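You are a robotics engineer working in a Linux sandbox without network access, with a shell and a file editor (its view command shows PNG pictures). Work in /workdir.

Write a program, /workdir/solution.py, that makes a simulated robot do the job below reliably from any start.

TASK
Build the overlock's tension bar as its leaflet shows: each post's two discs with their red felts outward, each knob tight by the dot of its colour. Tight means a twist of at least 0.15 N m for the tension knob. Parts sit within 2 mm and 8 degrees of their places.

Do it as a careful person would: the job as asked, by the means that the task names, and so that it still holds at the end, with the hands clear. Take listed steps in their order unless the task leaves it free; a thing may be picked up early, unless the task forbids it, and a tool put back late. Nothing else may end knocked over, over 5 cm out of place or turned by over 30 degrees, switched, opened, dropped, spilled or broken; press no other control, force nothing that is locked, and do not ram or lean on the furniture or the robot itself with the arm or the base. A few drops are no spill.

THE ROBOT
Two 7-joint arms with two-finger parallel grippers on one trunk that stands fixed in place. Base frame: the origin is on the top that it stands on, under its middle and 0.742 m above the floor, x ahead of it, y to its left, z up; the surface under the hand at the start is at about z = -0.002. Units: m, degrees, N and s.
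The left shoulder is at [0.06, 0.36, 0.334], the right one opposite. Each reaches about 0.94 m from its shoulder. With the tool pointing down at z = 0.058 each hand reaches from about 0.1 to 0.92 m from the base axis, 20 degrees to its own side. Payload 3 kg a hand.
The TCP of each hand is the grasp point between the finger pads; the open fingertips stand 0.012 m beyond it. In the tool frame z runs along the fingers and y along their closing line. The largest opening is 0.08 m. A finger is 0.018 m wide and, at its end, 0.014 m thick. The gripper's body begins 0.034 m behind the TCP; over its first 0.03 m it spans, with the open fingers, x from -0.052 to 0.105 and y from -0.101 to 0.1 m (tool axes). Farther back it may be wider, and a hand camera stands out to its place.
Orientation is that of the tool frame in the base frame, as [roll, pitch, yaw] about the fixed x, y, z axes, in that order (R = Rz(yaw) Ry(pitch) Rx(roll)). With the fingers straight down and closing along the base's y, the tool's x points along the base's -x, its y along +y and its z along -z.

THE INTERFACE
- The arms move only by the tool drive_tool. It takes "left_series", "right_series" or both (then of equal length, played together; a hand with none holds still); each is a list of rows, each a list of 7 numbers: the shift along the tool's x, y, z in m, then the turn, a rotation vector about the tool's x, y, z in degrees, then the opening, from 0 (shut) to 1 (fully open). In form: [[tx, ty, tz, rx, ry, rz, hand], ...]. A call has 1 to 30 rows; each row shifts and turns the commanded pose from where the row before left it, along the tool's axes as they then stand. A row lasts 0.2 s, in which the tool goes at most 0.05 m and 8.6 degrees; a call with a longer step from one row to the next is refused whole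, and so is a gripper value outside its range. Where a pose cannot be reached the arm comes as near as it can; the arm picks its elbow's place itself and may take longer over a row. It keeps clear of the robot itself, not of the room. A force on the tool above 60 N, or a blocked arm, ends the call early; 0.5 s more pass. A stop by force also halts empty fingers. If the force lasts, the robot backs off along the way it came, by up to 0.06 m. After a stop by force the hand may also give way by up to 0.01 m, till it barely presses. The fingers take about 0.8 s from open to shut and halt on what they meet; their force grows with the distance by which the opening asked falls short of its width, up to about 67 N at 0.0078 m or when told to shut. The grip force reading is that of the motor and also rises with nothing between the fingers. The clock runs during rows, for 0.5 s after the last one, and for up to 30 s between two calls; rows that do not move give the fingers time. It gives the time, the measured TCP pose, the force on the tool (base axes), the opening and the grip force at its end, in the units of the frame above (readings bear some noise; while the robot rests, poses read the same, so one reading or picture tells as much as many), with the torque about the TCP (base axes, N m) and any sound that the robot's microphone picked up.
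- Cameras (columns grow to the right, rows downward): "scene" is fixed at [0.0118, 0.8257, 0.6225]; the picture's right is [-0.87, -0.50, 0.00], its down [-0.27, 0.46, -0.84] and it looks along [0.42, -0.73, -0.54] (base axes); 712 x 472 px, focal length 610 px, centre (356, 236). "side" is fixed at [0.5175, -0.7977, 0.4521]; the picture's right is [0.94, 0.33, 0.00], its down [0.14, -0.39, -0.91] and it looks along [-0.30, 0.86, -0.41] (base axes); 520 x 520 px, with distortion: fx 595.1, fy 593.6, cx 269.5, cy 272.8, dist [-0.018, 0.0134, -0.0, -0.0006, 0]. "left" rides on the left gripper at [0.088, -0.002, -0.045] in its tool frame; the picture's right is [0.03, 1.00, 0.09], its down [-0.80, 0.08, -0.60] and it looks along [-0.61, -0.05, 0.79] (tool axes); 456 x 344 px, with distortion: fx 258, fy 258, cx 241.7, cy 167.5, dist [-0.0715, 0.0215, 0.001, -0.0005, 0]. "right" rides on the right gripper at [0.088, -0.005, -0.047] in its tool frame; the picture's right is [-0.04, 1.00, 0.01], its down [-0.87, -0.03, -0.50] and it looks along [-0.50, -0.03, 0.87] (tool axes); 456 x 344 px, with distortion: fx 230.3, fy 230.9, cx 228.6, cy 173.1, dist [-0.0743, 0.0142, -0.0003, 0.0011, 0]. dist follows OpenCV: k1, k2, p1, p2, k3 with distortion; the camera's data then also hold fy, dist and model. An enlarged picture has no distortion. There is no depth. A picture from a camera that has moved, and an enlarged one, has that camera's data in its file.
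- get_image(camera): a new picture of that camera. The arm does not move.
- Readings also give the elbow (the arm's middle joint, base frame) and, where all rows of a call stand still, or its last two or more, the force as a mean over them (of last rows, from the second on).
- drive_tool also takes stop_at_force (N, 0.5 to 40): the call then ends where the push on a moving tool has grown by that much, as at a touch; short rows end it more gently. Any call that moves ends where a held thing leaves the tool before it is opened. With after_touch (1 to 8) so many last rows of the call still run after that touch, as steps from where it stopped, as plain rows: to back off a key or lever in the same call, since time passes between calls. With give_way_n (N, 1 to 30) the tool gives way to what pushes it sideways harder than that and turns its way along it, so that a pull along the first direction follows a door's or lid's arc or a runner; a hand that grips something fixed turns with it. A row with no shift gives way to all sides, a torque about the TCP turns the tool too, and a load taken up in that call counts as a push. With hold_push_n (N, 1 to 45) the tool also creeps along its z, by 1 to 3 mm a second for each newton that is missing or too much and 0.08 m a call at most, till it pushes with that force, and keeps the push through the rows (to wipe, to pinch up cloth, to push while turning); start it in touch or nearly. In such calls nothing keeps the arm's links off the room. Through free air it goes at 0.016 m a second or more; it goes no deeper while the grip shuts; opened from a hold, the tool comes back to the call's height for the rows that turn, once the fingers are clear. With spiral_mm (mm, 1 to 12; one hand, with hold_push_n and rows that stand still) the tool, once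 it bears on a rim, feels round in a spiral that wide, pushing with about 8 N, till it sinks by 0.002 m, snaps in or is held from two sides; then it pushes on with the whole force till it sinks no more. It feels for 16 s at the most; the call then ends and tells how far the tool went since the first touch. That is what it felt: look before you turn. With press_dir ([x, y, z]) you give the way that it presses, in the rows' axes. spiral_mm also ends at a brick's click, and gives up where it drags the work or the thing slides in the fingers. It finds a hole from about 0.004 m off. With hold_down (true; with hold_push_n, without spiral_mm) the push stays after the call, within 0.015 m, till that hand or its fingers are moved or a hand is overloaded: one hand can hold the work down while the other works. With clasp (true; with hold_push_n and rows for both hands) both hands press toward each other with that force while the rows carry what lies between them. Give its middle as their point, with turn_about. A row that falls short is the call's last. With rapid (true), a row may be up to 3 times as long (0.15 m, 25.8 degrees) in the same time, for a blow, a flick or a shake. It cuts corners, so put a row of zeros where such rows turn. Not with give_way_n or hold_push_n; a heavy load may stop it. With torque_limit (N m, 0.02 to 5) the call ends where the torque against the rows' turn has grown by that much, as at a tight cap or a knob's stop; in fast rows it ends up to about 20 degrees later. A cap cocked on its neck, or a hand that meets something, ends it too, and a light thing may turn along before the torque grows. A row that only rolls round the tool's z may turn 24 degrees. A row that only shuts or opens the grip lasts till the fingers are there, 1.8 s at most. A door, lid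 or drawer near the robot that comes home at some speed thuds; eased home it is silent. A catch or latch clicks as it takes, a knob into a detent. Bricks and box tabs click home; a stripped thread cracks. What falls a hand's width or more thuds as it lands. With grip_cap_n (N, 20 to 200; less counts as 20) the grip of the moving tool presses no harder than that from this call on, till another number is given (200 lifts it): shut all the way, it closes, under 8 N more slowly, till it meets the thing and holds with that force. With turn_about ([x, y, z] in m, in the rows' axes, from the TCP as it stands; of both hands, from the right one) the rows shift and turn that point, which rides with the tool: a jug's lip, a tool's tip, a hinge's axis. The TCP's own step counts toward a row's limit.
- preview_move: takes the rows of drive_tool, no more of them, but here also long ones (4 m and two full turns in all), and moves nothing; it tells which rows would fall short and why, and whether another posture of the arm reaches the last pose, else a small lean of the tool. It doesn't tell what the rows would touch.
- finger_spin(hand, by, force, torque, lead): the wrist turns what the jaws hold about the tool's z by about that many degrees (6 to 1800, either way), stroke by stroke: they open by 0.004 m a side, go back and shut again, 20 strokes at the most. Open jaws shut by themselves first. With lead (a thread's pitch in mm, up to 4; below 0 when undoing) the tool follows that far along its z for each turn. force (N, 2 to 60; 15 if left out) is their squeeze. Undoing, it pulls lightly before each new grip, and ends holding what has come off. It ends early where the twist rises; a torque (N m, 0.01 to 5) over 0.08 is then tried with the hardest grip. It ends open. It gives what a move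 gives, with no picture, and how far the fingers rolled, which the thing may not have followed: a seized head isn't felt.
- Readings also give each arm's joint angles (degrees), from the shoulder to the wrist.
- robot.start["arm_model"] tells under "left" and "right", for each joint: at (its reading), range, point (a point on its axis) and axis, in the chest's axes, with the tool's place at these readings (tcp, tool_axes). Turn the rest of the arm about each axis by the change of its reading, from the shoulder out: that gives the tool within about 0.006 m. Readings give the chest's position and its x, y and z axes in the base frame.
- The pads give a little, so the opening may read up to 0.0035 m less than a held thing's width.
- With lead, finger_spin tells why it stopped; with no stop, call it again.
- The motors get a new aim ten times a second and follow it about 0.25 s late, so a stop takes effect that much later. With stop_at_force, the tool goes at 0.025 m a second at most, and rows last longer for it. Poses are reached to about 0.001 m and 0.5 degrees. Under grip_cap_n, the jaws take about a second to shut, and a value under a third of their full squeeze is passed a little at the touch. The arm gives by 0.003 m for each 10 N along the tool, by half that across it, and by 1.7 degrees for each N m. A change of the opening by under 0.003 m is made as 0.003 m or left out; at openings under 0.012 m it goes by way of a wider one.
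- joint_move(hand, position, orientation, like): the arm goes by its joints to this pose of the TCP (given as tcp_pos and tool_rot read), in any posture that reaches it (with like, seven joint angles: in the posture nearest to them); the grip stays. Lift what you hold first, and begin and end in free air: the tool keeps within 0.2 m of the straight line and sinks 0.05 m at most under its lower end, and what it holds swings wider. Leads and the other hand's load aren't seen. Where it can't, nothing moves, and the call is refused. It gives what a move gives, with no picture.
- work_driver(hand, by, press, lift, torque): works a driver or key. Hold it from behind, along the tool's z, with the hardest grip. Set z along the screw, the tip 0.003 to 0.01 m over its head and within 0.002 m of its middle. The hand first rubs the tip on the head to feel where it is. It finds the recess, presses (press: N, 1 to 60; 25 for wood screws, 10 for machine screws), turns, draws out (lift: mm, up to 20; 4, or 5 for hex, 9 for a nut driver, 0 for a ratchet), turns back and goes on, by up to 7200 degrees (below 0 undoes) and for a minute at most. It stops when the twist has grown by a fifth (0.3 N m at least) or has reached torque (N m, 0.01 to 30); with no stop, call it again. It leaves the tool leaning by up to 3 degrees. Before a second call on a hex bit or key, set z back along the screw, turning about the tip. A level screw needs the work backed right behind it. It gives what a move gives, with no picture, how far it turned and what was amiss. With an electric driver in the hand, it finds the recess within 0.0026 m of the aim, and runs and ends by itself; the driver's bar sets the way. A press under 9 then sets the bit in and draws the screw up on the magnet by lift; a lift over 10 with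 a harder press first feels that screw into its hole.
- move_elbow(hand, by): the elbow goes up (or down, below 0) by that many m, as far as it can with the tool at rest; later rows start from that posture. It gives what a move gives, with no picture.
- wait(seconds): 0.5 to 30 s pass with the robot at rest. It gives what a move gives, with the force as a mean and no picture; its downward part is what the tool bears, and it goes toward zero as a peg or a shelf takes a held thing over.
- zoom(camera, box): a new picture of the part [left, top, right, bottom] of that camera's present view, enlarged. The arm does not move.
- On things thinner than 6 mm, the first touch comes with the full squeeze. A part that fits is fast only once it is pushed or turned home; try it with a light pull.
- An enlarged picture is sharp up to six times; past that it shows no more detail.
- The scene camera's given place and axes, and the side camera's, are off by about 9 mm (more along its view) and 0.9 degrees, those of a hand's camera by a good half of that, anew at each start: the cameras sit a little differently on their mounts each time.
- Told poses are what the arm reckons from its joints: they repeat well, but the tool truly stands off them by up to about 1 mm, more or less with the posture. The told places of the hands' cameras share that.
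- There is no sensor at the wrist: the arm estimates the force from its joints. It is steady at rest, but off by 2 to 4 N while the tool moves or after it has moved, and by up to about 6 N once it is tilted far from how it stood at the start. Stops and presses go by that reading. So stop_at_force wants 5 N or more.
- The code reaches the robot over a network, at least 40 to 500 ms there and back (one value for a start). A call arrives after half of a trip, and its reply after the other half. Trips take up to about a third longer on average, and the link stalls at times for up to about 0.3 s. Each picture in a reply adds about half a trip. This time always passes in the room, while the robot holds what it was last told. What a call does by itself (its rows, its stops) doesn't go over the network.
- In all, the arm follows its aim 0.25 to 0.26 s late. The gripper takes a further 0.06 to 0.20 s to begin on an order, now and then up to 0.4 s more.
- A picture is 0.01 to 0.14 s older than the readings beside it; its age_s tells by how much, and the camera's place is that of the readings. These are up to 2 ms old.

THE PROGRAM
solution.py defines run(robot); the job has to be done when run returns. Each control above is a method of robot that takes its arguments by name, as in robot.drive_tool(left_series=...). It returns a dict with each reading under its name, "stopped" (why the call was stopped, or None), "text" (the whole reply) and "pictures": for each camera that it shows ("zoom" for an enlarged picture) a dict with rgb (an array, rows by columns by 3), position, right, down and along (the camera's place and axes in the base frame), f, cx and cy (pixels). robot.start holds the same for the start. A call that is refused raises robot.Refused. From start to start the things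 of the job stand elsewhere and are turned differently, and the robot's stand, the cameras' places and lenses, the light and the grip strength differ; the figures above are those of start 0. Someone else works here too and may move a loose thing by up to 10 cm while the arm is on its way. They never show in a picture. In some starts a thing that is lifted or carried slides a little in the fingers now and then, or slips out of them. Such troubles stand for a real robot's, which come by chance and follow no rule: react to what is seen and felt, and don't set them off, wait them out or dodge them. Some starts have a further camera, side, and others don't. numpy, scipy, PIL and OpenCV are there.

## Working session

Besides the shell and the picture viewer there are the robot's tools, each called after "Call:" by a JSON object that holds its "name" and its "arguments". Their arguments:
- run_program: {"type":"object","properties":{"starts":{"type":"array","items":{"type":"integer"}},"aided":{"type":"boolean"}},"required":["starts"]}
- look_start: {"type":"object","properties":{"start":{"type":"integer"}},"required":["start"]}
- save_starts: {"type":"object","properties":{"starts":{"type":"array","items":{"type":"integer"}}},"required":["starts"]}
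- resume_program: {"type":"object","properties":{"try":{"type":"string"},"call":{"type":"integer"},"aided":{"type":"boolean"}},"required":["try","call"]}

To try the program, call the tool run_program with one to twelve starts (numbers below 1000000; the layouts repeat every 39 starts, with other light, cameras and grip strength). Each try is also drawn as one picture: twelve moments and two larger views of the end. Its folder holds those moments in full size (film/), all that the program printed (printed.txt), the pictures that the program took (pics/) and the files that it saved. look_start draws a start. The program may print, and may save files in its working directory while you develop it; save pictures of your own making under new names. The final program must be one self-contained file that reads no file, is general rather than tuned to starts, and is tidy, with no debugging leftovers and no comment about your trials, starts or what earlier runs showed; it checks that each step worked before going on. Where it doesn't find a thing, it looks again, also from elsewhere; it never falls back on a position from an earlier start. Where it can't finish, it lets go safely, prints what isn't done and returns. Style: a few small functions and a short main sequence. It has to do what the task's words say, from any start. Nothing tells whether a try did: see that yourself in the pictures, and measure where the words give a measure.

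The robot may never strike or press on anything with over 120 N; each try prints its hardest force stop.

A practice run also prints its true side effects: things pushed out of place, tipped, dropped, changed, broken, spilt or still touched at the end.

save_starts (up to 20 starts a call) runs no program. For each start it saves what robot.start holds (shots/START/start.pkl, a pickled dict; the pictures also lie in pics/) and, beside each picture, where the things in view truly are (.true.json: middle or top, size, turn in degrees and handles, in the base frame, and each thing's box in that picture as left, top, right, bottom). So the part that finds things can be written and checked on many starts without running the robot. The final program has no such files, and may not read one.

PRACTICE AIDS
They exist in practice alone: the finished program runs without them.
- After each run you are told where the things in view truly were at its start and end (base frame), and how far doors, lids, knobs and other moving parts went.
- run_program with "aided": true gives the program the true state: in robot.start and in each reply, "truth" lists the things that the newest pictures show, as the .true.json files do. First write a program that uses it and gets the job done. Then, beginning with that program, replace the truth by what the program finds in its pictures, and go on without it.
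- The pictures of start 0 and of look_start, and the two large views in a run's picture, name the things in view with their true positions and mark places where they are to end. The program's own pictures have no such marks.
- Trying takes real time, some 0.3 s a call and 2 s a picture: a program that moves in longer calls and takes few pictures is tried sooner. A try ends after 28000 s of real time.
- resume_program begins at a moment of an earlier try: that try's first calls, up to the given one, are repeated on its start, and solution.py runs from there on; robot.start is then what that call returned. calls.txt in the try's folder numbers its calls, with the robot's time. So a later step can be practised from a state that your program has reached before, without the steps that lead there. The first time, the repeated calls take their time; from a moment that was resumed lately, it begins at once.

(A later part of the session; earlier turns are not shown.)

View /workdir/tmp/a.png

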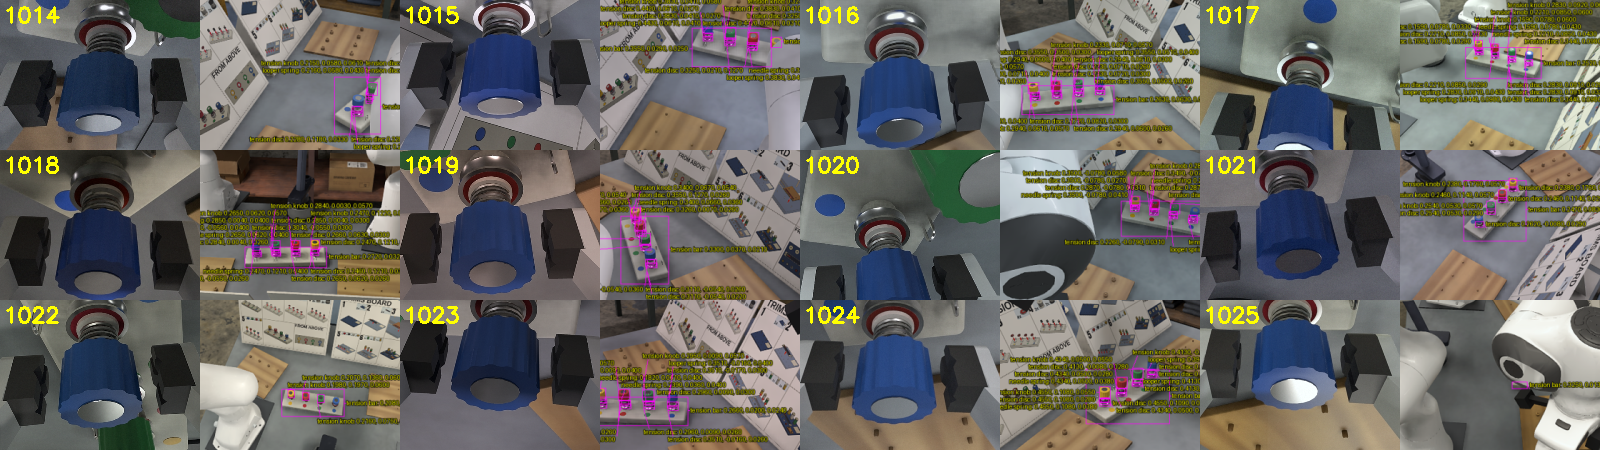

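Call:
{"name": "run_program", "arguments": {"starts": [1026,1027,1028,1029,1030,1031,1032,1033,1034,1035,1036,1037]}}

```text
start 1026: the program ran to its end; ended at 1484 s after 673 calls; force stops 0; side effects: none; picture: runs/060_start1026/film.png
truly, at the start (base frame, m): tension bar middle [0.318, 0.05, 0.022], turned -16.0 degrees; tension disc middle [0.361, 0.33, 0.01], turned 64.0 degrees; tension disc middle [0.447, 0.303, 0.01], turned -122.0 degrees; needle spring middle [0.226, -0.273, 0.007], turned 100.0 degrees; tension disc middle [0.431, 0.254, 0.01], turned 71.0 degrees; tension disc middle [0.345, 0.281, 0.01], turned 67.0 degrees; needle spring middle [0.375, -0.234, 0.007], turned -87.0 degrees; tension disc middle [0.329, 0.231, 0.01], turned 85.0 degrees; tension disc middle [0.415, 0.204, 0.01], turned -123.0 degrees; looper spring middle [0.255, -0.225, 0.007], turned 90.0 degrees; tension disc middle [0.4, 0.154, 0.01], turned 62.0 degrees; tension disc middle [0.314, 0.182, 0.01], turned -107.0 degrees; looper spring middle [0.262, -0.178, 0.007], turned 50.0 degrees; tension knob middle [0.322, -0.397, 0.009], turned 49.0 degrees; tension knob middle [0.333, -0.202, 0.009], turned -144.0 degrees; tension knob middle [0.285, -0.312, 0.009], turned -73.0 degrees
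truly, at the end (base frame, m): tension bar middle [0.318, 0.048, 0.022], turned -17.0 degrees; tension disc middle [0.409, 0.024, 0.023], turned 33.0 degrees; tension disc middle [0.409, 0.024, 0.027], turned -170.0 degrees; needle spring middle [0.289, 0.06, 0.037], turned 112.0 degrees; tension disc middle [0.289, 0.06, 0.023], turned 23.0 degrees; tension disc middle [0.29, 0.06, 0.027], turned 37.0 degrees; needle spring middle [0.231, 0.078, 0.037], turned -31.0 degrees; tension disc middle [0.23, 0.077, 0.023], turned 51.0 degrees; tension disc middle [0.349, 0.041, 0.027], turned -156.0 degrees; looper spring middle [0.408, 0.024, 0.037], turned 102.0 degrees; tension disc middle [0.349, 0.042, 0.023], turned 32.0 degrees; tension disc middle [0.231, 0.078, 0.027], turned -139.0 degrees; looper spring middle [0.349, 0.042, 0.037], turned 61.0 degrees; tension knob middle [0.23, 0.078, 0.054], turned 1.0 degrees; tension knob middle [0.29, 0.06, 0.054], turned -55.0 degrees; tension knob middle [0.349, 0.042, 0.054], turned 24.0 degrees

start 1027: the program ran to its end; ended at 1482 s after 724 calls; force stops 0; side effects: none; picture: runs/060_start1027/film.png
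truly, at the start (base frame, m): tension bar middle [0.288, 0.05, 0.021], turned -137.0 degrees; tension disc middle [0.216, 0.411, 0.009], turned -93.0 degrees; tension disc middle [0.305, 0.423, 0.009], turned 103.0 degrees; needle spring middle [0.316, -0.125, -0.002], turned 17.0 degrees; tension disc middle [0.312, 0.371, 0.009], turned -74.0 degrees; tension disc middle [0.223, 0.36, 0.009], turned -76.0 degrees; needle spring middle [0.492, -0.153, 0.006], turned 15.0 degrees; tension disc middle [0.23, 0.308, 0.009], turned -95.0 degrees; tension disc middle [0.318, 0.321, 0.009], turned -95.0 degrees; looper spring middle [0.364, -0.23, 0.006], turned 27.0 degrees; tension disc middle [0.326, 0.268, 0.009], turned 109.0 degrees; tension disc middle [0.236, 0.256, 0.009], turned 121.0 degrees; looper spring middle [0.49, -0.283, -0.002], turned -158.0 degrees; tension knob middle [0.517, -0.198, 0.008], turned -72.0 degrees; tension knob middle [0.438, -0.086, 0.008], turned 55.0 degrees; tension knob middle [0.487, -0.048, 0.008], turned -58.0 degrees
truly, at the end (base frame, m): tension bar middle [0.289, 0.055, 0.021], turned -140.0 degrees; tension disc middle [0.315, 0.073, 0.022], turned 9.0 degrees; tension disc middle [0.314, 0.072, 0.026], turned -126.0 degrees; needle spring middle [0.314, 0.072, 0.036], turned 71.0 degrees; tension disc middle [0.267, 0.032, 0.022], turned 86.0 degrees; tension disc middle [0.362, 0.112, 0.026], turned 56.0 degrees; needle spring middle [0.362, 0.113, 0.036], turned 112.0 degrees; tension disc middle [0.362, 0.113, 0.022], turned -116.0 degrees; tension disc middle [0.267, 0.032, 0.026], turned -86.0 degrees; looper spring middle [0.219, -0.008, 0.036], turned 81.0 degrees; tension disc middle [0.22, -0.007,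 0.022], turned 139.0 degrees; tension disc middle [0.22, -0.007, 0.026], turned 103.0 degrees; looper spring middle [0.267, 0.032, 0.036], turned -88.0 degrees; tension knob middle [0.361, 0.113, 0.054], turned 116.0 degrees; tension knob middle [0.314, 0.072, 0.054], turned -157.0 degrees; tension knob middle [0.267, 0.032, 0.054], turned 131.0 degrees

start 1028: the program ran to its end; ended at 479 s after 342 calls; force stops 0; side effects: none; picture: runs/060_start1028/film.png
truly, at the start (base frame, m): tension bar middle [0.217, -0.094, 0.028], turned -179.0 degrees; tension disc middle [0.203, 0.346, 0.017], turned 71.0 degrees; tension disc middle [0.293, 0.343, 0.017], turned -81.0 degrees; needle spring middle [0.168, -0.209, 0.014], turned -138.0 degrees; tension disc middle [0.291, 0.291, 0.017], turned -107.0 degrees; tension disc middle [0.201, 0.294, 0.017], turned -103.0 degrees; needle spring middle [0.197, -0.232, 0.014], turned -74.0 degrees; tension disc middle [0.199, 0.242, 0.017], turned 77.0 degrees; tension disc middle [0.289, 0.238, 0.017], turned -64.0 degrees; looper spring middle [0.321, -0.187, 0.014], turned 151.0 degrees; tension disc middle [0.288, 0.187, 0.017], turned -96.0 degrees; tension disc middle [0.197, 0.19, 0.017], turned -95.0 degrees; looper spring middle [0.297, -0.25, 0.014], turned 11.0 degrees; tension knob middle [0.356, -0.23, 0.015], turned 40.0 degrees; tension knob middle [0.282, -0.213, 0.015], turned -133.0 degrees; tension knob middle [0.309, -0.349, 0.015], turned 134.0 degrees
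truly, at the end (base frame, m): tension bar middle [0.217, -0.094, 0.028], turned -179.0 degrees; tension disc middle [0.228, 0.344, 0.017], turned 70.0 degrees; tension disc middle [0.318, 0.341, 0.017], turned -82.0 degrees; needle spring middle [0.168, -0.209, 0.014], turned -138.0 degrees; tension disc middle [0.31, -0.095, 0.03], turned -137.0 degrees; tension disc middle [0.226, 0.292, 0.017], turned -104.0 degrees; needle spring middle [0.197, -0.232, 0.014], turned -74.0 degrees; tension disc middle [0.248, -0.096, 0.03], turned 22.0 degrees; tension disc middle [0.314, 0.236, 0.017], turned -64.0 degrees; looper spring middle [0.321, -0.187, 0.014], turned 151.0 degrees; tension disc middle [0.313, 0.185, 0.017], turned -96.0 degrees; tension disc middle [0.223, 0.189, 0.017], turned -95.0 degrees; looper spring middle [0.297, -0.25, 0.014], turned 11.0 degrees; tension knob middle [0.356, -0.23, 0.015], turned 40.0 degrees; tension knob middle [0.282, -0.213, 0.015], turned -133.0 degrees; tension knob middle [0.309, -0.349, 0.015], turned 134.0 degrees
sc on the green post: the right arm stopped: out of reach
the lower disc on the green post: the right arm stopped: out of reach
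the lower disc on the green post: the right arm stopped: out of reach
the lower disc on the green post: the right arm stopped: out of reach
the lower disc on the green post: the right arm stopped: out of reach
the lower disc on the green post: the right arm stopped: out of reach
the lower disc on the green post: the right arm stopped: out of reach
the lower disc on the green post: the right arm stopped: out of reach
the lower disc on the green post: the right arm stopped: out of reach
Giving up: the lower disc on the green post failed again and again. Not done: the lower disc on the green post, the lower disc on the blue post, the upper disc on the yellow post, the upper disc on the red post, the upper disc on the green post, the upper disc on the blue post, the black spring on the yellow post, the black spring on the red post, the white spring on the green post, the white spring on the blue post, the yellow knob on the yellow post, tightening the yellow knob, the red knob on the red post, tightening the red knob, the green knob on the green post, tightening the green knob, the blue knob on the blue post, tightening the blue knob
getting clear: the right arm stopped: out of reach
getting clear: the right arm stopped: out of reach
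getting clear: the right arm stopped: out of reach
getting clear: the right arm stopped: out of reach
getting clear: the right arm stopped: out of reach
getting clear: the right arm stopped: out of reach
getting clear: the right arm stopped: out of reach
getting clear: the right arm stopped: out of reach
getting clear: the right arm stopped: out of reach
getting clear: the right arm stopped: out of reach
getting clear: the right arm stopped: out of reach
getting clear: the right arm stopped: out of reach
getting clear: the right arm stopped: out of reach
getting clear: the right arm stopped: out of reach
getting clear: the right arm stopped: out of reach
getting clear: the right arm stopped: out of reach
getting clear: the right arm stopped: out of reach
getting clear: the right arm stopped: out of reach
getting clear: the right arm stopped: out of reach
getting clear: the right arm stopped: out of reach
getting clear: the right arm stopped: out of reach
getting clear: the right arm stopped: out of reach
getting clear: the right arm stopped: out of reach
getting clear: the right arm stopped: out of reach

start 1029: the program ran to its end; ended at 77 s after 75 calls; force stops 0; side effects: none; picture: runs/060_start1029/film.png
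truly, at the start (base frame, m): tension bar middle [0.302, -0.026, 0.022], turned 83.0 degrees; tension disc middle [0.287, -0.227, 0.011], turned -76.0 degrees; tension disc middle [0.376, -0.215, 0.011], turned -84.0 degrees; needle spring middle [0.338, 0.306, 0.008], turned 82.0 degrees; tension disc middle [0.383, -0.266, 0.011], turned -73.0 degrees; tension disc middle [0.294, -0.279, 0.011], turned -79.0 degrees; needle spring middle [0.303, 0.323, 0.008], turned 64.0 degrees; tension disc middle [0.302, -0.33, 0.011], turned -106.0 degrees; tension disc middle [0.391, -0.318, 0.011], turned 117.0 degrees; looper spring middle [0.423, 0.198, 0.008], turned -165.0 degrees; tension disc middle [0.398, -0.369, 0.011], turned -93.0 degrees; tension disc middle [0.309, -0.382, 0.011], turned -98.0 degrees; looper spring middle [0.426, 0.3, 0.008], turned -167.0 degrees; tension knob middle [0.388, 0.215, 0.009], turned -12.0 degrees; tension knob middle [0.46, -0.19, 0.001], turned 9.0 degrees; tension knob middle [0.405, -0.412, 0.001], turned 92.0 degrees
truly, at the end (base frame, m): tension bar middle [0.302, -0.026, 0.022], turned 83.0 degrees; tension disc middle [0.287, -0.227, 0.011], turned -76.0 degrees; tension disc middle [0.376, -0.215, 0.011], turned -84.0 degrees; needle spring middle [0.338, 0.306, 0.008], turned 82.0 degrees; tension disc middle [0.383, -0.266, 0.011], turned -73.0 degrees; tension disc middle [0.294, -0.279, 0.011], turned -79.0 degrees; needle spring middle [0.303, 0.323, 0.008], turned 64.0 degrees; tension disc middle [0.302, -0.33, 0.011], turned -106.0 degrees; tension disc middle [0.391, -0.318, 0.011], turned 117.0 degrees; looper spring middle [0.423, 0.198, 0.008], turned -165.0 degrees; tension disc middle [0.398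, -0.369, 0.011], turned -93.0 degrees; tension disc middle [0.309, -0.382, 0.011], turned -98.0 degrees; looper spring middle [0.426, 0.3, 0.008], turned -167.0 degrees; tension knob middle [0.388, 0.215, 0.009], turned -12.0 degrees; tension knob middle [0.46, -0.19, 0.001], turned 9.0 degrees; tension knob middle [0.405, -0.412, 0.001], turned 92.0 degrees
Giving up: the bar is not to be seen from close by. Not done: the lower disc on the yellow post, the lower disc on the red post, the lower disc on the green post, the lower disc on the blue post, the upper disc on the yellow post, the upper disc on the red post, the upper disc on the green post, the upper disc on the blue post, the black spring on the yellow post, the black spring on the red post, the white spring on the green post, the white spring on the blue post, the yellow knob on the yellow post, tightening the yellow knob, the red knob on the red post, tightening the red knob, the green knob on the green post, tightening the green knob, the blue knob on the blue post, tightening the blue knob

start 1030: the program ran to its end; ended at 1661 s after 694 calls; force stops 0; side effects: none; picture: runs/060_start1030/film.png
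truly, at the start (base frame, m): tension bar middle [0.302, 0.038, 0.02], turned -65.0 degrees; tension disc middle [0.227, 0.373, 0.009], turned -83.0 degrees; tension disc middle [0.318, 0.376, 0.009], turned 101.0 degrees; needle spring middle [0.226, -0.159, -0.002], turned -47.0 degrees; tension disc middle [0.319, 0.325, 0.009], turned -85.0 degrees; tension disc middle [0.23, 0.321, 0.009], turned 98.0 degrees; needle spring middle [0.328, -0.193, 0.006], turned -78.0 degrees; tension disc middle [0.232, 0.269, 0.009], turned 102.0 degrees; tension disc middle [0.322, 0.273, 0.009], turned -63.0 degrees; looper spring middle [0.27, -0.275, 0.006], turned -159.0 degrees; tension disc middle [0.324, 0.22, 0.009], turned 83.0 degrees; tension disc middle [0.234, 0.217, 0.009], turned 87.0 degrees; looper spring middle [0.265, -0.305, 0.006], turned -158.0 degrees; tension knob middle [0.395, -0.274, 0.007], turned -123.0 degrees; tension knob middle [0.402, -0.165, 0.007], turned 56.0 degrees; tension knob middle [0.431, -0.367, -0.001], turned -97.0 degrees
truly, at the end (base frame, m): tension bar middle [0.297, 0.036, 0.02], turned -65.0 degrees; tension disc middle [0.287, 0.066, 0.022], turned -87.0 degrees; tension disc middle [0.339, -0.046, 0.026], turned 140.0 degrees; needle spring middle [0.287, 0.066, 0.036], turned -85.0 degrees; tension disc middle [0.312, 0.01, 0.022], turned -178.0 degrees; tension disc middle [0.287, 0.065, 0.026], turned -43.0 degrees; needle spring middle [0.259, 0.122, 0.036], turned -131.0 degrees; tension disc middle [0.259, 0.122, 0.022], turned 5.0 degrees; tension disc middle [0.313, 0.01, 0.026], turned -143.0 degrees; looper spring middle [0.339, -0.046, 0.036], turned 166.0 degrees; tension disc middle [0.339, -0.046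, 0.022], turned 3.0 degrees; tension disc middle [0.26, 0.122, 0.026], turned -24.0 degrees; looper spring middle [0.313, 0.009, 0.036], turned 138.0 degrees; tension knob middle [0.26, 0.122, 0.053], turned -53.0 degrees; tension knob middle [0.286, 0.066, 0.053], turned 135.0 degrees; tension knob middle [0.313, 0.01, 0.053], turned 3.0 degrees

start 1031: the program ran to its end; ended at 1527 s after 760 calls; force stops 2, the hardest at 60 N; side effects: none; picture: runs/060_start1031/film.png
truly, at the start (base frame, m): tension bar middle [0.202, 0.03, 0.022], turned 74.0 degrees; tension disc middle [0.244, -0.174, 0.011], turned -91.0 degrees; tension disc middle [0.333, -0.183, 0.011], turned -118.0 degrees; needle spring middle [0.327, 0.355, 0.008], turned -10.0 degrees; tension disc middle [0.328, -0.235, 0.011], turned -106.0 degrees; tension disc middle [0.239, -0.227, 0.011], turned -94.0 degrees; needle spring middle [0.311, -0.169, 0.008], turned -55.0 degrees; tension disc middle [0.234, -0.278, 0.011], turned 108.0 degrees; tension disc middle [0.324, -0.287, 0.011], turned -95.0 degrees; looper spring middle [0.336, 0.298, 0.008], turned -51.0 degrees; tension disc middle [0.319, -0.338, 0.011], turned -106.0 degrees; tension disc middle [0.229, -0.33, 0.011], turned 94.0 degrees; looper spring middle [0.285, 0.265, 0.008], turned 97.0 degrees; tension knob middle [0.401, 0.204, 0.009], turned -8.0 degrees; tension knob middle [0.465, 0.336, 0.009], turned 47.0 degrees; tension knob middle [0.27, -0.379, 0.001], turned 3.0 degrees
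truly, at the end (base frame, m): tension bar middle [0.206, 0.03, 0.022], turned 72.0 degrees; tension disc middle [0.213, 0.06, 0.024], turned -171.0 degrees; tension disc middle [0.194, 0.001, 0.028], turned 90.0 degrees; needle spring middle [0.174, -0.057, 0.038], turned -13.0 degrees; tension disc middle [0.174, -0.057, 0.024], turned 160.0 degrees; tension disc middle [0.213, 0.061, 0.028], turned -176.0 degrees; needle spring middle [0.194, 0.001, 0.038], turned -147.0 degrees; tension disc middle [0.232, 0.119, 0.024], turned 48.0 degrees; tension disc middle [0.174, -0.057, 0.028], turned -174.0 degrees; looper spring middle [0.213, 0.06, 0.038], turned 4.0 degrees; tension disc middle [0.194, 0.002, 0.024], turned 176.0 degrees; tension disc middle [0.232, 0.12, 0.028], turned 52.0 degrees; looper spring middle [0.231, 0.119, 0.038], turned 156.0 degrees; tension knob middle [0.174, -0.057, 0.055], turned -45.0 degrees; tension knob middle [0.194, 0.002, 0.055], turned -36.0 degrees; tension knob middle [0.213, 0.061, 0.055], turned 61.0 degrees
the white spring on the blue post: it is no longer where it was

start 1032: the program ran to its end; ended at 1677 s after 698 calls; force stops 0; side effects: none; picture: runs/060_start1032/film.png
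truly, at the start (base frame, m): tension bar middle [0.289, 0.063, 0.028], turned -175.0 degrees; tension disc middle [0.303, 0.422, 0.017], turned 108.0 degrees; tension disc middle [0.392, 0.424, 0.017], turned 87.0 degrees; needle spring middle [0.439, -0.173, 0.006], turned 50.0 degrees; tension disc middle [0.394, 0.373, 0.017], turned -95.0 degrees; tension disc middle [0.304, 0.37, 0.017], turned -90.0 degrees; needle spring middle [0.437, -0.271, 0.006], turned 102.0 degrees; tension disc middle [0.305, 0.319, 0.017], turned -88.0 degrees; tension disc middle [0.395, 0.32, 0.017], turned 118.0 degrees; looper spring middle [0.391, -0.21, 0.014], turned 147.0 degrees; tension disc middle [0.397, 0.269, 0.017], turned -80.0 degrees; tension disc middle [0.307, 0.266, 0.017], turned 89.0 degrees; looper spring middle [0.262, -0.156, 0.014], turned 122.0 degrees; tension knob middle [0.353, -0.228, 0.015], turned -146.0 degrees; tension knob middle [0.372, -0.17, 0.015], turned 111.0 degrees; tension knob middle [0.284, -0.35, 0.007], turned -86.0 degrees
truly, at the end (base frame, m): tension bar middle [0.288, 0.059, 0.028], turned -174.0 degrees; tension disc middle [0.382, 0.066, 0.03], turned -106.0 degrees; tension disc middle [0.258, 0.052, 0.034], turned 30.0 degrees; needle spring middle [0.32, 0.059, 0.044], turned 147.0 degrees; tension disc middle [0.196, 0.046, 0.03], turned -134.0 degrees; tension disc middle [0.319, 0.059, 0.034], turned -103.0 degrees; needle spring middle [0.381, 0.065, 0.044], turned -160.0 degrees; tension disc middle [0.32, 0.059, 0.03], turned -106.0 degrees; tension disc middle [0.196, 0.046, 0.034], turned 75.0 degrees; looper spring middle [0.258, 0.052, 0.044], turned -178.0 degrees; tension disc middle [0.258, 0.053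, 0.03], turned -106.0 degrees; tension disc middle [0.382, 0.066, 0.034], turned 66.0 degrees; looper spring middle [0.196, 0.046, 0.044], turned 163.0 degrees; tension knob middle [0.381, 0.066, 0.061], turned -25.0 degrees; tension knob middle [0.32, 0.059, 0.061], turned -142.0 degrees; tension knob middle [0.258, 0.052, 0.061], turned 36.0 degrees

start 1033: the program ran to its end; ended at 1594 s after 712 calls; force stops 0; side effects: none; picture: runs/060_start1033/film.png
truly, at the start (base frame, m): tension bar middle [0.25, 0.023, 0.021], turned 71.0 degrees; tension disc middle [0.24, 0.398, 0.01], turned -77.0 degrees; tension disc middle [0.33, 0.393, 0.01], turned 73.0 degrees; needle spring middle [0.271, -0.256, 0.007], turned 81.0 degrees; tension disc middle [0.327, 0.34, 0.01], turned 70.0 degrees; tension disc middle [0.237, 0.346, 0.01], turned -110.0 degrees; needle spring middle [0.184, -0.283, 0.007], turned -88.0 degrees; tension disc middle [0.234, 0.294, 0.01], turned 96.0 degrees; tension disc middle [0.324, 0.288, 0.01], turned 74.0 degrees; looper spring middle [0.219, -0.163, 0.007], turned -17.0 degrees; tension disc middle [0.321, 0.236, 0.01], turned 93.0 degrees; tension disc middle [0.231, 0.242, 0.01], turned 67.0 degrees; looper spring middle [0.161, -0.149, -0.001], turned -91.0 degrees; tension knob middle [0.323, -0.281, 0.008], turned 26.0 degrees; tension knob middle [0.339, -0.244, 0.008], turned -46.0 degrees; tension knob middle [0.296, -0.377, 0.005], turned 67.0 degrees
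truly, at the end (base frame, m): tension bar middle [0.246, 0.027, 0.021], turned 70.0 degrees; tension disc middle [0.254, 0.058, 0.023], turned 48.0 degrees; tension disc middle [0.276, 0.115, 0.027], turned 137.0 degrees; needle spring middle [0.211, -0.059, 0.037], turned 0.0 degrees; tension disc middle [0.276, 0.115, 0.023], turned 109.0 degrees; tension disc middle [0.233, 0.0, 0.027], turned -115.0 degrees; needle spring middle [0.233, -0.001, 0.037], turned -133.0 degrees; tension disc middle [0.233, 0.0, 0.023], turned 121.0 degrees; tension disc middle [0.255, 0.057, 0.027], turned 93.0 degrees; looper spring middle [0.254, 0.057, 0.037], turned 82.0 degrees; tension disc middle [0.211, -0.058, 0.023], turned 143.0 degrees; tension disc middle [0.211, -0.059, 0.027], turned 91.0 degrees; looper spring middle [0.276, 0.115, 0.037], turned 49.0 degrees; tension knob middle [0.211, -0.059, 0.054], turned -105.0 degrees; tension knob middle [0.233, -0.001, 0.054], turned -159.0 degrees; tension knob middle [0.254, 0.058, 0.054], turned 108.0 degrees

start 1034: the program ran to its end; ended at 1451 s after 709 calls; force stops 0; side effects: none; picture: runs/060_start1034/film.png
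truly, at the start (base frame, m): tension bar middle [0.301, 0.006, 0.022], turned 34.0 degrees; tension disc middle [0.303, -0.175, 0.011], turned -90.0 degrees; tension disc middle [0.393, -0.174, 0.011], turned -101.0 degrees; needle spring middle [0.258, -0.391, 0.0], turned 113.0 degrees; tension disc middle [0.394, -0.227, 0.011], turned 95.0 degrees; tension disc middle [0.304, -0.227, 0.011], turned 76.0 degrees; needle spring middle [0.283, 0.304, 0.008], turned 66.0 degrees; tension disc middle [0.304, -0.28, 0.011], turned 74.0 degrees; tension disc middle [0.394, -0.278, 0.011], turned -102.0 degrees; looper spring middle [0.378, 0.276, 0.008], turned 11.0 degrees; tension disc middle [0.395, -0.33, 0.011], turned 81.0 degrees; tension disc middle [0.304, -0.331, 0.011], turned 81.0 degrees; looper spring middle [0.311, 0.357, 0.008], turned 25.0 degrees; tension knob middle [0.362, 0.187, 0.009], turned -14.0 degrees; tension knob middle [0.437, 0.24, 0.009], turned 89.0 degrees; tension knob middle [0.416, 0.278, 0.009], turned -83.0 degrees
truly, at the end (base frame, m): tension bar middle [0.295, 0.012, 0.022], turned 31.0 degrees; tension disc middle [0.214, -0.033, 0.024], turned -41.0 degrees; tension disc middle [0.373, 0.063, 0.028], turned -54.0 degrees; needle spring middle [0.267, -0.002, 0.038], turned 53.0 degrees; tension disc middle [0.373, 0.062, 0.024], turned 148.0 degrees; tension disc middle [0.214, -0.033, 0.028], turned 122.0 degrees; needle spring middle [0.215, -0.034, 0.038], turned 67.0 degrees; tension disc middle [0.267, -0.001, 0.024], turned 139.0 degrees; tension disc middle [0.267, -0.001, 0.028], turned -27.0 degrees; looper spring middle [0.32, 0.031, 0.038], turned -19.0 degrees; tension disc middle [0.32, 0.03, 0.024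], turned 66.0 degrees; tension disc middle [0.32, 0.031, 0.028], turned 143.0 degrees; looper spring middle [0.373, 0.062, 0.038], turned 24.0 degrees; tension knob middle [0.214, -0.033, 0.055], turned -17.0 degrees; tension knob middle [0.267, -0.001, 0.055], turned -180.0 degrees; tension knob middle [0.32, 0.031, 0.055], turned 16.0 degrees

start 1035: the program ran to its end; ended at 1454 s after 737 calls; force stops 1, the hardest at 60 N; side effects: none; picture: runs/060_start1035/film.png
truly, at the start (base frame, m): tension bar middle [0.298, 0.067, 0.022], turned 133.0 degrees; tension disc middle [0.34, -0.142, 0.01], turned -72.0 degrees; tension disc middle [0.429, -0.134, 0.01], turned 82.0 degrees; needle spring middle [0.428, 0.366, 0.007], turned 16.0 degrees; tension disc middle [0.434, -0.186, 0.01], turned 82.0 degrees; tension disc middle [0.344, -0.194, 0.01], turned 106.0 degrees; needle spring middle [0.29, 0.395, 0.007], turned -175.0 degrees; tension disc middle [0.349, -0.246, 0.01], turned 115.0 degrees; tension disc middle [0.439, -0.238, 0.01], turned 78.0 degrees; looper spring middle [0.326, 0.252, 0.007], turned -109.0 degrees; tension disc middle [0.443, -0.29, 0.01], turned 107.0 degrees; tension disc middle [0.354, -0.298, 0.01], turned 114.0 degrees; looper spring middle [0.449, 0.28, 0.007], turned 94.0 degrees; tension knob middle [0.36, 0.308, 0.009], turned 82.0 degrees; tension knob middle [0.429, 0.44, 0.009], turned 37.0 degrees; tension knob middle [0.528, -0.295, 0.001], turned -85.0 degrees
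truly, at the end (base frame, m): tension bar middle [0.296, 0.068, 0.022], turned 134.0 degrees; tension disc middle [0.358, -0.001, 0.023], turned -103.0 degrees; tension disc middle [0.315, 0.043, 0.027], turned 53.0 degrees; needle spring middle [0.314, 0.043, 0.037], turned -71.0 degrees; tension disc middle [0.229, 0.132, 0.023], turned 51.0 degrees; tension disc middle [0.358, -0.001, 0.027], turned 74.0 degrees; needle spring middle [0.358, -0.001, 0.037], turned 109.0 degrees; tension disc middle [0.314, 0.043, 0.023], turned 84.0 degrees; tension disc middle [0.272, 0.087, 0.027], turned 63.0 degrees; looper spring middle [0.23, 0.132, 0.037], turned -170.0 degrees; tension disc middle [0.272, 0.087, 0.023], turned 90.0 degrees; tension disc middle [0.229, 0.133, 0.027], turned -8.0 degrees; looper spring middle [0.272, 0.087, 0.037], turned -13.0 degrees; tension knob middle [0.358, -0.001, 0.055], turned 114.0 degrees; tension knob middle [0.315, 0.043, 0.055], turned 22.0 degrees; tension knob middle [0.272, 0.088, 0.055], turned 33.0 degrees
the black spring on the yellow post: the left arm stopped: stopped (left hand): the force on the tool passed its limit at 60 N (the readings are from after the stop); the commanded pose is now the measured one
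the black spring on the yellow post: it is no longer where it was

start 1036: the program ran to its end; ended at 1450 s after 726 calls; force stops 0; side effects: none; picture: runs/060_start1036/film.png
truly, at the start (base frame, m): tension bar middle [0.32, 0.101, 0.03], turned 103.0 degrees; tension disc middle [0.209, 0.467, 0.019], turned -85.0 degrees; tension disc middle [0.295, 0.495, 0.019], turned -61.0 degrees; needle spring middle [0.384, -0.231, 0.016], turned -44.0 degrees; tension disc middle [0.311, 0.445, 0.019], turned -71.0 degrees; tension disc middle [0.225, 0.418, 0.019], turned 104.0 degrees; needle spring middle [0.348, -0.072, 0.016], turned 55.0 degrees; tension disc middle [0.241, 0.368, 0.019], turned -86.0 degrees; tension disc middle [0.326, 0.396, 0.019], turned -65.0 degrees; looper spring middle [0.491, -0.151, 0.016], turned -138.0 degrees; tension disc middle [0.343, 0.347, 0.019], turned -66.0 degrees; tension disc middle [0.257, 0.319, 0.019], turned -59.0 degrees; looper spring middle [0.374, -0.281, 0.008], turned -109.0 degrees; tension knob middle [0.416, -0.208, 0.017], turned 100.0 degrees; tension knob middle [0.505, -0.063, 0.017], turned -14.0 degrees; tension knob middle [0.525, -0.199, 0.017], turned -154.0 degrees
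truly, at the end (base frame, m): tension bar middle [0.318, 0.097, 0.03], turned 103.0 degrees; tension disc middle [0.294, 0.187, 0.032], turned -132.0 degrees; tension disc middle [0.294, 0.187, 0.036], turned -62.0 degrees; needle spring middle [0.322, 0.067, 0.046], turned -93.0 degrees; tension disc middle [0.336, 0.006, 0.032], turned -27.0 degrees; tension disc middle [0.322, 0.066, 0.036], turned 118.0 degrees; needle spring middle [0.336, 0.006, 0.046], turned -8.0 degrees; tension disc middle [0.322, 0.066, 0.032], turned -54.0 degrees; tension disc middle [0.337, 0.006, 0.036], turned -35.0 degrees; looper spring middle [0.294, 0.187, 0.046], turned -11.0 degrees; tension disc middle [0.308, 0.127, 0.032], turned 7.0 degrees; tension disc middle [0.308, 0.127, 0.036], turned -30.0 degrees; looper spring middle [0.308, 0.127, 0.046], turned 24.0 degrees; tension knob middle [0.336, 0.006, 0.063], turned 133.0 degrees; tension knob middle [0.322, 0.066, 0.063], turned -123.0 degrees; tension knob middle [0.308, 0.127, 0.063], turned 92.0 degrees

start 1037: the program ran to its end; ended at 1546 s after 712 calls; force stops 0; side effects: none; picture: runs/060_start1037/film.png
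truly, at the start (base frame, m): tension bar middle [0.262, 0.005, 0.027], turned 73.0 degrees; tension disc middle [0.329, 0.389, 0.016], turned 99.0 degrees; tension disc middle [0.419, 0.379, 0.016], turned 82.0 degrees; needle spring middle [0.406, -0.25, 0.013], turned 50.0 degrees; tension disc middle [0.413, 0.327, 0.016], turned -90.0 degrees; tension disc middle [0.323, 0.338, 0.016], turned -90.0 degrees; needle spring middle [0.235, -0.327, 0.013], turned -100.0 degrees; tension disc middle [0.317, 0.287, 0.016], turned 91.0 degrees; tension disc middle [0.406, 0.276, 0.016], turned 85.0 degrees; looper spring middle [0.357, -0.252, 0.013], turned 150.0 degrees; tension disc middle [0.4, 0.224, 0.016], turned -102.0 degrees; tension disc middle [0.311, 0.234, 0.016], turned 95.0 degrees; looper spring middle [0.313, -0.156, 0.005], turned -112.0 degrees; tension knob middle [0.427, -0.358, 0.011], turned -14.0 degrees; tension knob middle [0.402, -0.171, 0.006], turned -62.0 degrees; tension knob middle [0.331, -0.39, 0.014], turned -123.0 degrees
truly, at the end (base frame, m): tension bar middle [0.258, 0.006, 0.027], turned 71.0 degrees; tension disc middle [0.246, -0.022, 0.028], turned 125.0 degrees; tension disc middle [0.286, 0.095, 0.032], turned 107.0 degrees; needle spring middle [0.245, -0.022, 0.042], turned -178.0 degrees; tension disc middle [0.286, 0.095, 0.028], turned -64.0 degrees; tension disc middle [0.246, -0.022, 0.032], turned -48.0 degrees; needle spring middle [0.225, -0.081, 0.042], turned -151.0 degrees; tension disc middle [0.225, -0.081, 0.028], turned 134.0 degrees; tension disc middle [0.266, 0.036, 0.032], turned 128.0 degrees; looper spring middle [0.265, 0.036, 0.042], turned -81.0 degrees; tension disc middle [0.266, 0.036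, 0.028], turned -61.0 degrees; tension disc middle [0.225, -0.08, 0.032], turned 131.0 degrees; looper spring middle [0.286, 0.095, 0.042], turned -41.0 degrees; tension knob middle [0.225, -0.08, 0.06], turned -133.0 degrees; tension knob middle [0.245, -0.022, 0.06], turned -33.0 degrees; tension knob middle [0.266, 0.037, 0.06], turned -79.0 degrees
```

```bash
cd /workdir && head -5 runs/060_start1028/printed.txt | cut -c1-200; sed -n 195,250p runs/060_start1028/calls.txt | tr '\n' ';'; echo; cat runs/060_start1029/calls.txt | tr '\n' ';'; echo; ls runs/060_start1029/pics | grep png | tr '\n' ' '; cat tools/pics.py; cat src/dev_rec.py
```

```text
the lower disc on the green post: the right arm stopped: out of reach
the lower disc on the green post: the right arm stopped: out of reach
the lower disc on the green post: the right arm stopped: out of reach
the lower disc on the green post: the right arm stopped: out of reach
the lower disc on the green post: the right arm stopped: out of reach
195 298.8 s drive_tool;196 300.3 s drive_tool;197 303.9 s drive_tool;198 304.3 s zoom;199 305.9 s drive_tool;200 307.4 s drive_tool;201 308.5 s drive_tool;202 309.7 s drive_tool;203 311.2 s drive_tool;204 312.4 s drive_tool;205 313.8 s drive_tool;206 315.7 s drive_tool;207 316.9 s drive_tool;208 318.1 s drive_tool;209 319.5 s drive_tool;210 320.6 s drive_tool;211 321.9 s drive_tool;212 323.4 s drive_tool;213 324.5 s drive_tool;214 325.7 s drive_tool;215 327.2 s drive_tool;216 328.3 s drive_tool;217 329.5 s drive_tool;218 330.9 s drive_tool;219 332.1 s drive_tool;220 333.4 s drive_tool;221 334.7 s drive_tool;222 335.8 s drive_tool;223 337.0 s drive_tool;224 338.3 s drive_tool;225 339.6 s drive_tool;226 340.8 s drive_tool;227 342.1 s drive_tool;228 343.2 s drive_tool;229 344.4 s drive_tool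;230 345.7 s drive_tool;231 346.8 s drive_tool;232 348.0 s drive_tool;233 349.3 s drive_tool;234 350.4 s drive_tool;235 351.6 s drive_tool;236 352.9 s drive_tool;237 354.0 s drive_tool;238 355.2 s drive_tool;239 356.6 s drive_tool;240 357.6 s drive_tool;241 358.9 s drive_tool;242 360.1 s drive_tool;243 361.2 s drive_tool;244 362.4 s drive_tool;245 363.8 s drive_tool;246 364.9 s drive_tool;247 366.1 s drive_tool;248 367.4 s drive_tool;249 368.5 s drive_tool;250 369.7 s drive_tool;
1 0.1 s get_image;2 0.3 s get_image;3 3.0 s drive_tool;4 7.5 s drive_tool;5 9.4 s drive_tool;6 9.5 s zoom;7 11.4 s drive_tool;8 11.5 s zoom;9 13.6 s drive_tool;10 13.7 s zoom;11 15.4 s drive_tool;12 15.5 s zoom;13 15.9 s zoom;14 16.0 s zoom;15 16.2 s zoom;16 16.4 s zoom;17 19.1 s drive_tool;18 19.2 s zoom;19 19.6 s zoom;20 19.7 s zoom;21 19.9 s zoom;22 20.1 s zoom;23 23.2 s drive_tool;24 23.3 s zoom;25 23.7 s zoom;26 23.8 s zoom;27 24.0 s zoom;28 24.2 s zoom;29 29.3 s drive_tool;30 29.4 s zoom;31 29.8 s zoom;32 29.9 s zoom;33 30.1 s zoom;34 30.3 s zoom;35 30.5 s zoom;36 30.7 s zoom;37 35.9 s drive_tool;38 36.0 s zoom;39 36.3 s zoom;40 37.2 s zoom;41 38.1 s zoom;42 41.1 s drive_tool;43 41.2 s zoom;44 41.6 s zoom;45 41.9 s zoom;46 42.2 s zoom;47 42.5 s zoom;48 42.9 s zoom;49 43.1 s zoom;50 45.6 s drive_tool;51 45.7 s zoom;52 46.0 s zoom;53 46.4 s zoom;54 46.7 s zoom;55 47.5 s zoom;56 50.7 s drive_tool;57 52.5 s drive_tool;58 52.6 s zoom;59 54.5 s drive_tool;60 54.6 s zoom;61 56.5 s drive_tool;62 56.6 s zoom;63 58.7 s drive_tool;64 58.8 s zoom;65 59.1 s zoom;66 59.3 s zoom;67 59.5 s zoom;68 59.6 s zoom;69 62.2 s drive_tool;70 62.3 s zoom;71 65.5 s drive_tool;72 65.6 s zoom;73 70.8 s drive_tool;74 70.9 s zoom;75 76.6 s drive_tool;
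000_left.png 000_right.png 000_scene.png 000_side.png 001_left.png 002_right.png 007_zoom.png 009_zoom.png 012_zoom.png 014_zoom.png 015_zoom.png 016_zoom.png 017_zoom.png 018_zoom.png 021_zoom.png 022_zoom.png 023_zoom.png 024_zoom.png 025_zoom.png 027_zoom.png 028_zoom.png 029_zoom.png 030_zoom.png 031_zoom.png 035_zoom.png 036_zoom.png 037_zoom.png 038_zoom.png 039_zoom.png 040_zoom.png 041_zoom.png 044_zoom.png 045_zoom.png 046_zoom.png 047_zoom.png 050_zoom.png 051_zoom.png 052_zoom.png 053_zoom.png 054_zoom.png 055_zoom.png 056_zoom.png 058_zoom.png 059_zoom.png 060_zoom.png 062_zoom.png 063_zoom.png 067_zoom.png 069_zoom.png 071_zoom.png 074_zoom.png 075_zoom.png 076_zoom.png 077_zoom.png 078_zoom.png 080_zoom.png 083_zoom.png 086_zoom.png import sys,glob,json; sys.path.insert(0,'/workdir/tools')
from dev import *
d=sys.argv[1]; fs=sorted(glob.glob(d+'/pics/*.png'),key=lambda f:int(f.split('/')[-1].split('_')[0]))
num=lambda f:int(f.split('/')[-1].split('_')[0])
sel=[]
for a in sys.argv[2:]:
    if a.startswith('last'): sel+=fs[-int(a[4:]):]
    else: sel+=[f for f in fs if int(a.split('-')[0])<=num(f)<=int(a.split('-')[-1])]
ims=[]
for f in sel:
    j=json.load(open(f[:-3]+'json')); print(num(f),j['position'],j['along'])
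    ims.append(bgr(cv2.resize(cv2.imread(f)[...,::-1],(400,300)),num(f)))
mont(ims,'/workdir/tmp/a.png',min(4,len(ims)))


import pickle as _pickle, time as _time, traceback as _tb
class Recorder:
    def __init__(s, robot):
        s._r = robot; s.start = robot.start; s.Refused = robot.Refused; s.log = [('start', {}, s._pack(robot.start), None)]; s.tag = None; s.kept = {}; s.truth = robot.start.get('truth'); s.t = 0
    def _pack(s, r):
        r = dict(r); r['pictures'] = {k: dict(v, rgb=cv2.imencode('.jpg', v['rgb'], [cv2.IMWRITE_JPEG_QUALITY, 96, cv2.IMWRITE_JPEG_SAMPLING_FACTOR, cv2.IMWRITE_JPEG_SAMPLING_FACTOR_444])[1].tobytes()) for k, v in r.get('pictures', {}).items()}
        return r
    def __getattr__(s, name):
        f = getattr(s._r, name)
        def call(**kw):
            try: r = f(**kw)
            except s._r.Refused as e:
                s.log.append((name, kw, {'refused': str(e)}, s.tag)); raise
            s.log.append((name, kw, s._pack(r), s.tag)); s.truth = r.get('truth'); s.t = r.get('t', s.t); s.last = r
            return r
        return call
    def keep(s, key, value): s.kept[key] = value
    def save(s):
        _pickle.dump(s.kept, open('kept.pkl', 'wb'))
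        _pickle.dump(s.log, open('log.pkl', 'wb'))
def fmt(P): return '%s ax %s' % ((P[:3, 3] * 1000).round(2), np.degrees(np.arcsin(P[:2, 2])).round(1))
def name(p): return {FELT_UP: 'felt', DOME_UP: 'dome', SPRING: 'spri', KNOB: 'knob'}.get(p.shape, 'bonk')
def extra(r): return " ".join(l for l in r["text"].split("\n") if not l.startswith(("left", "right", "chest", "truth", "t:")))[:300]
def check(bench, part):
    T = [t for t in bench.robot.truth or [] if 'centre' in t]
    if not T: return ''
    t = min(T, key=lambda t: length(t['centre'] - part.place)); d = (part.place - t['centre']) * 1000
    return 'TRUE %s %s %s' % (t['name'], t['tilt'], d.round(1)) if length(d[:2]) < 15 else 'TRUE none'
_run = run
def run(robot):
    np.set_printoptions(precision=4, suppress=True, linewidth=200)
    rec = Recorder(robot); t0 = _time.time()
    import builtins, io
    global print
    out = []
    def print(*a, **k):
        out.append('[%d %.0fs] ' % (len(rec.log) - 1, rec.t) + ' '.join(map(str, a)))
    try: _run(rec)
    except Exception: out.append(_tb.format_exc()); out.append('CRASH ' + out[-1].strip().split('\n')[-1])
    finally:
        rec.save(); open('out.txt', 'w').write('\n'.join(out) + '\n'); builtins.print('real %.0f s' % (_time.time() - t0), out[-1][:100] if out else '')
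```

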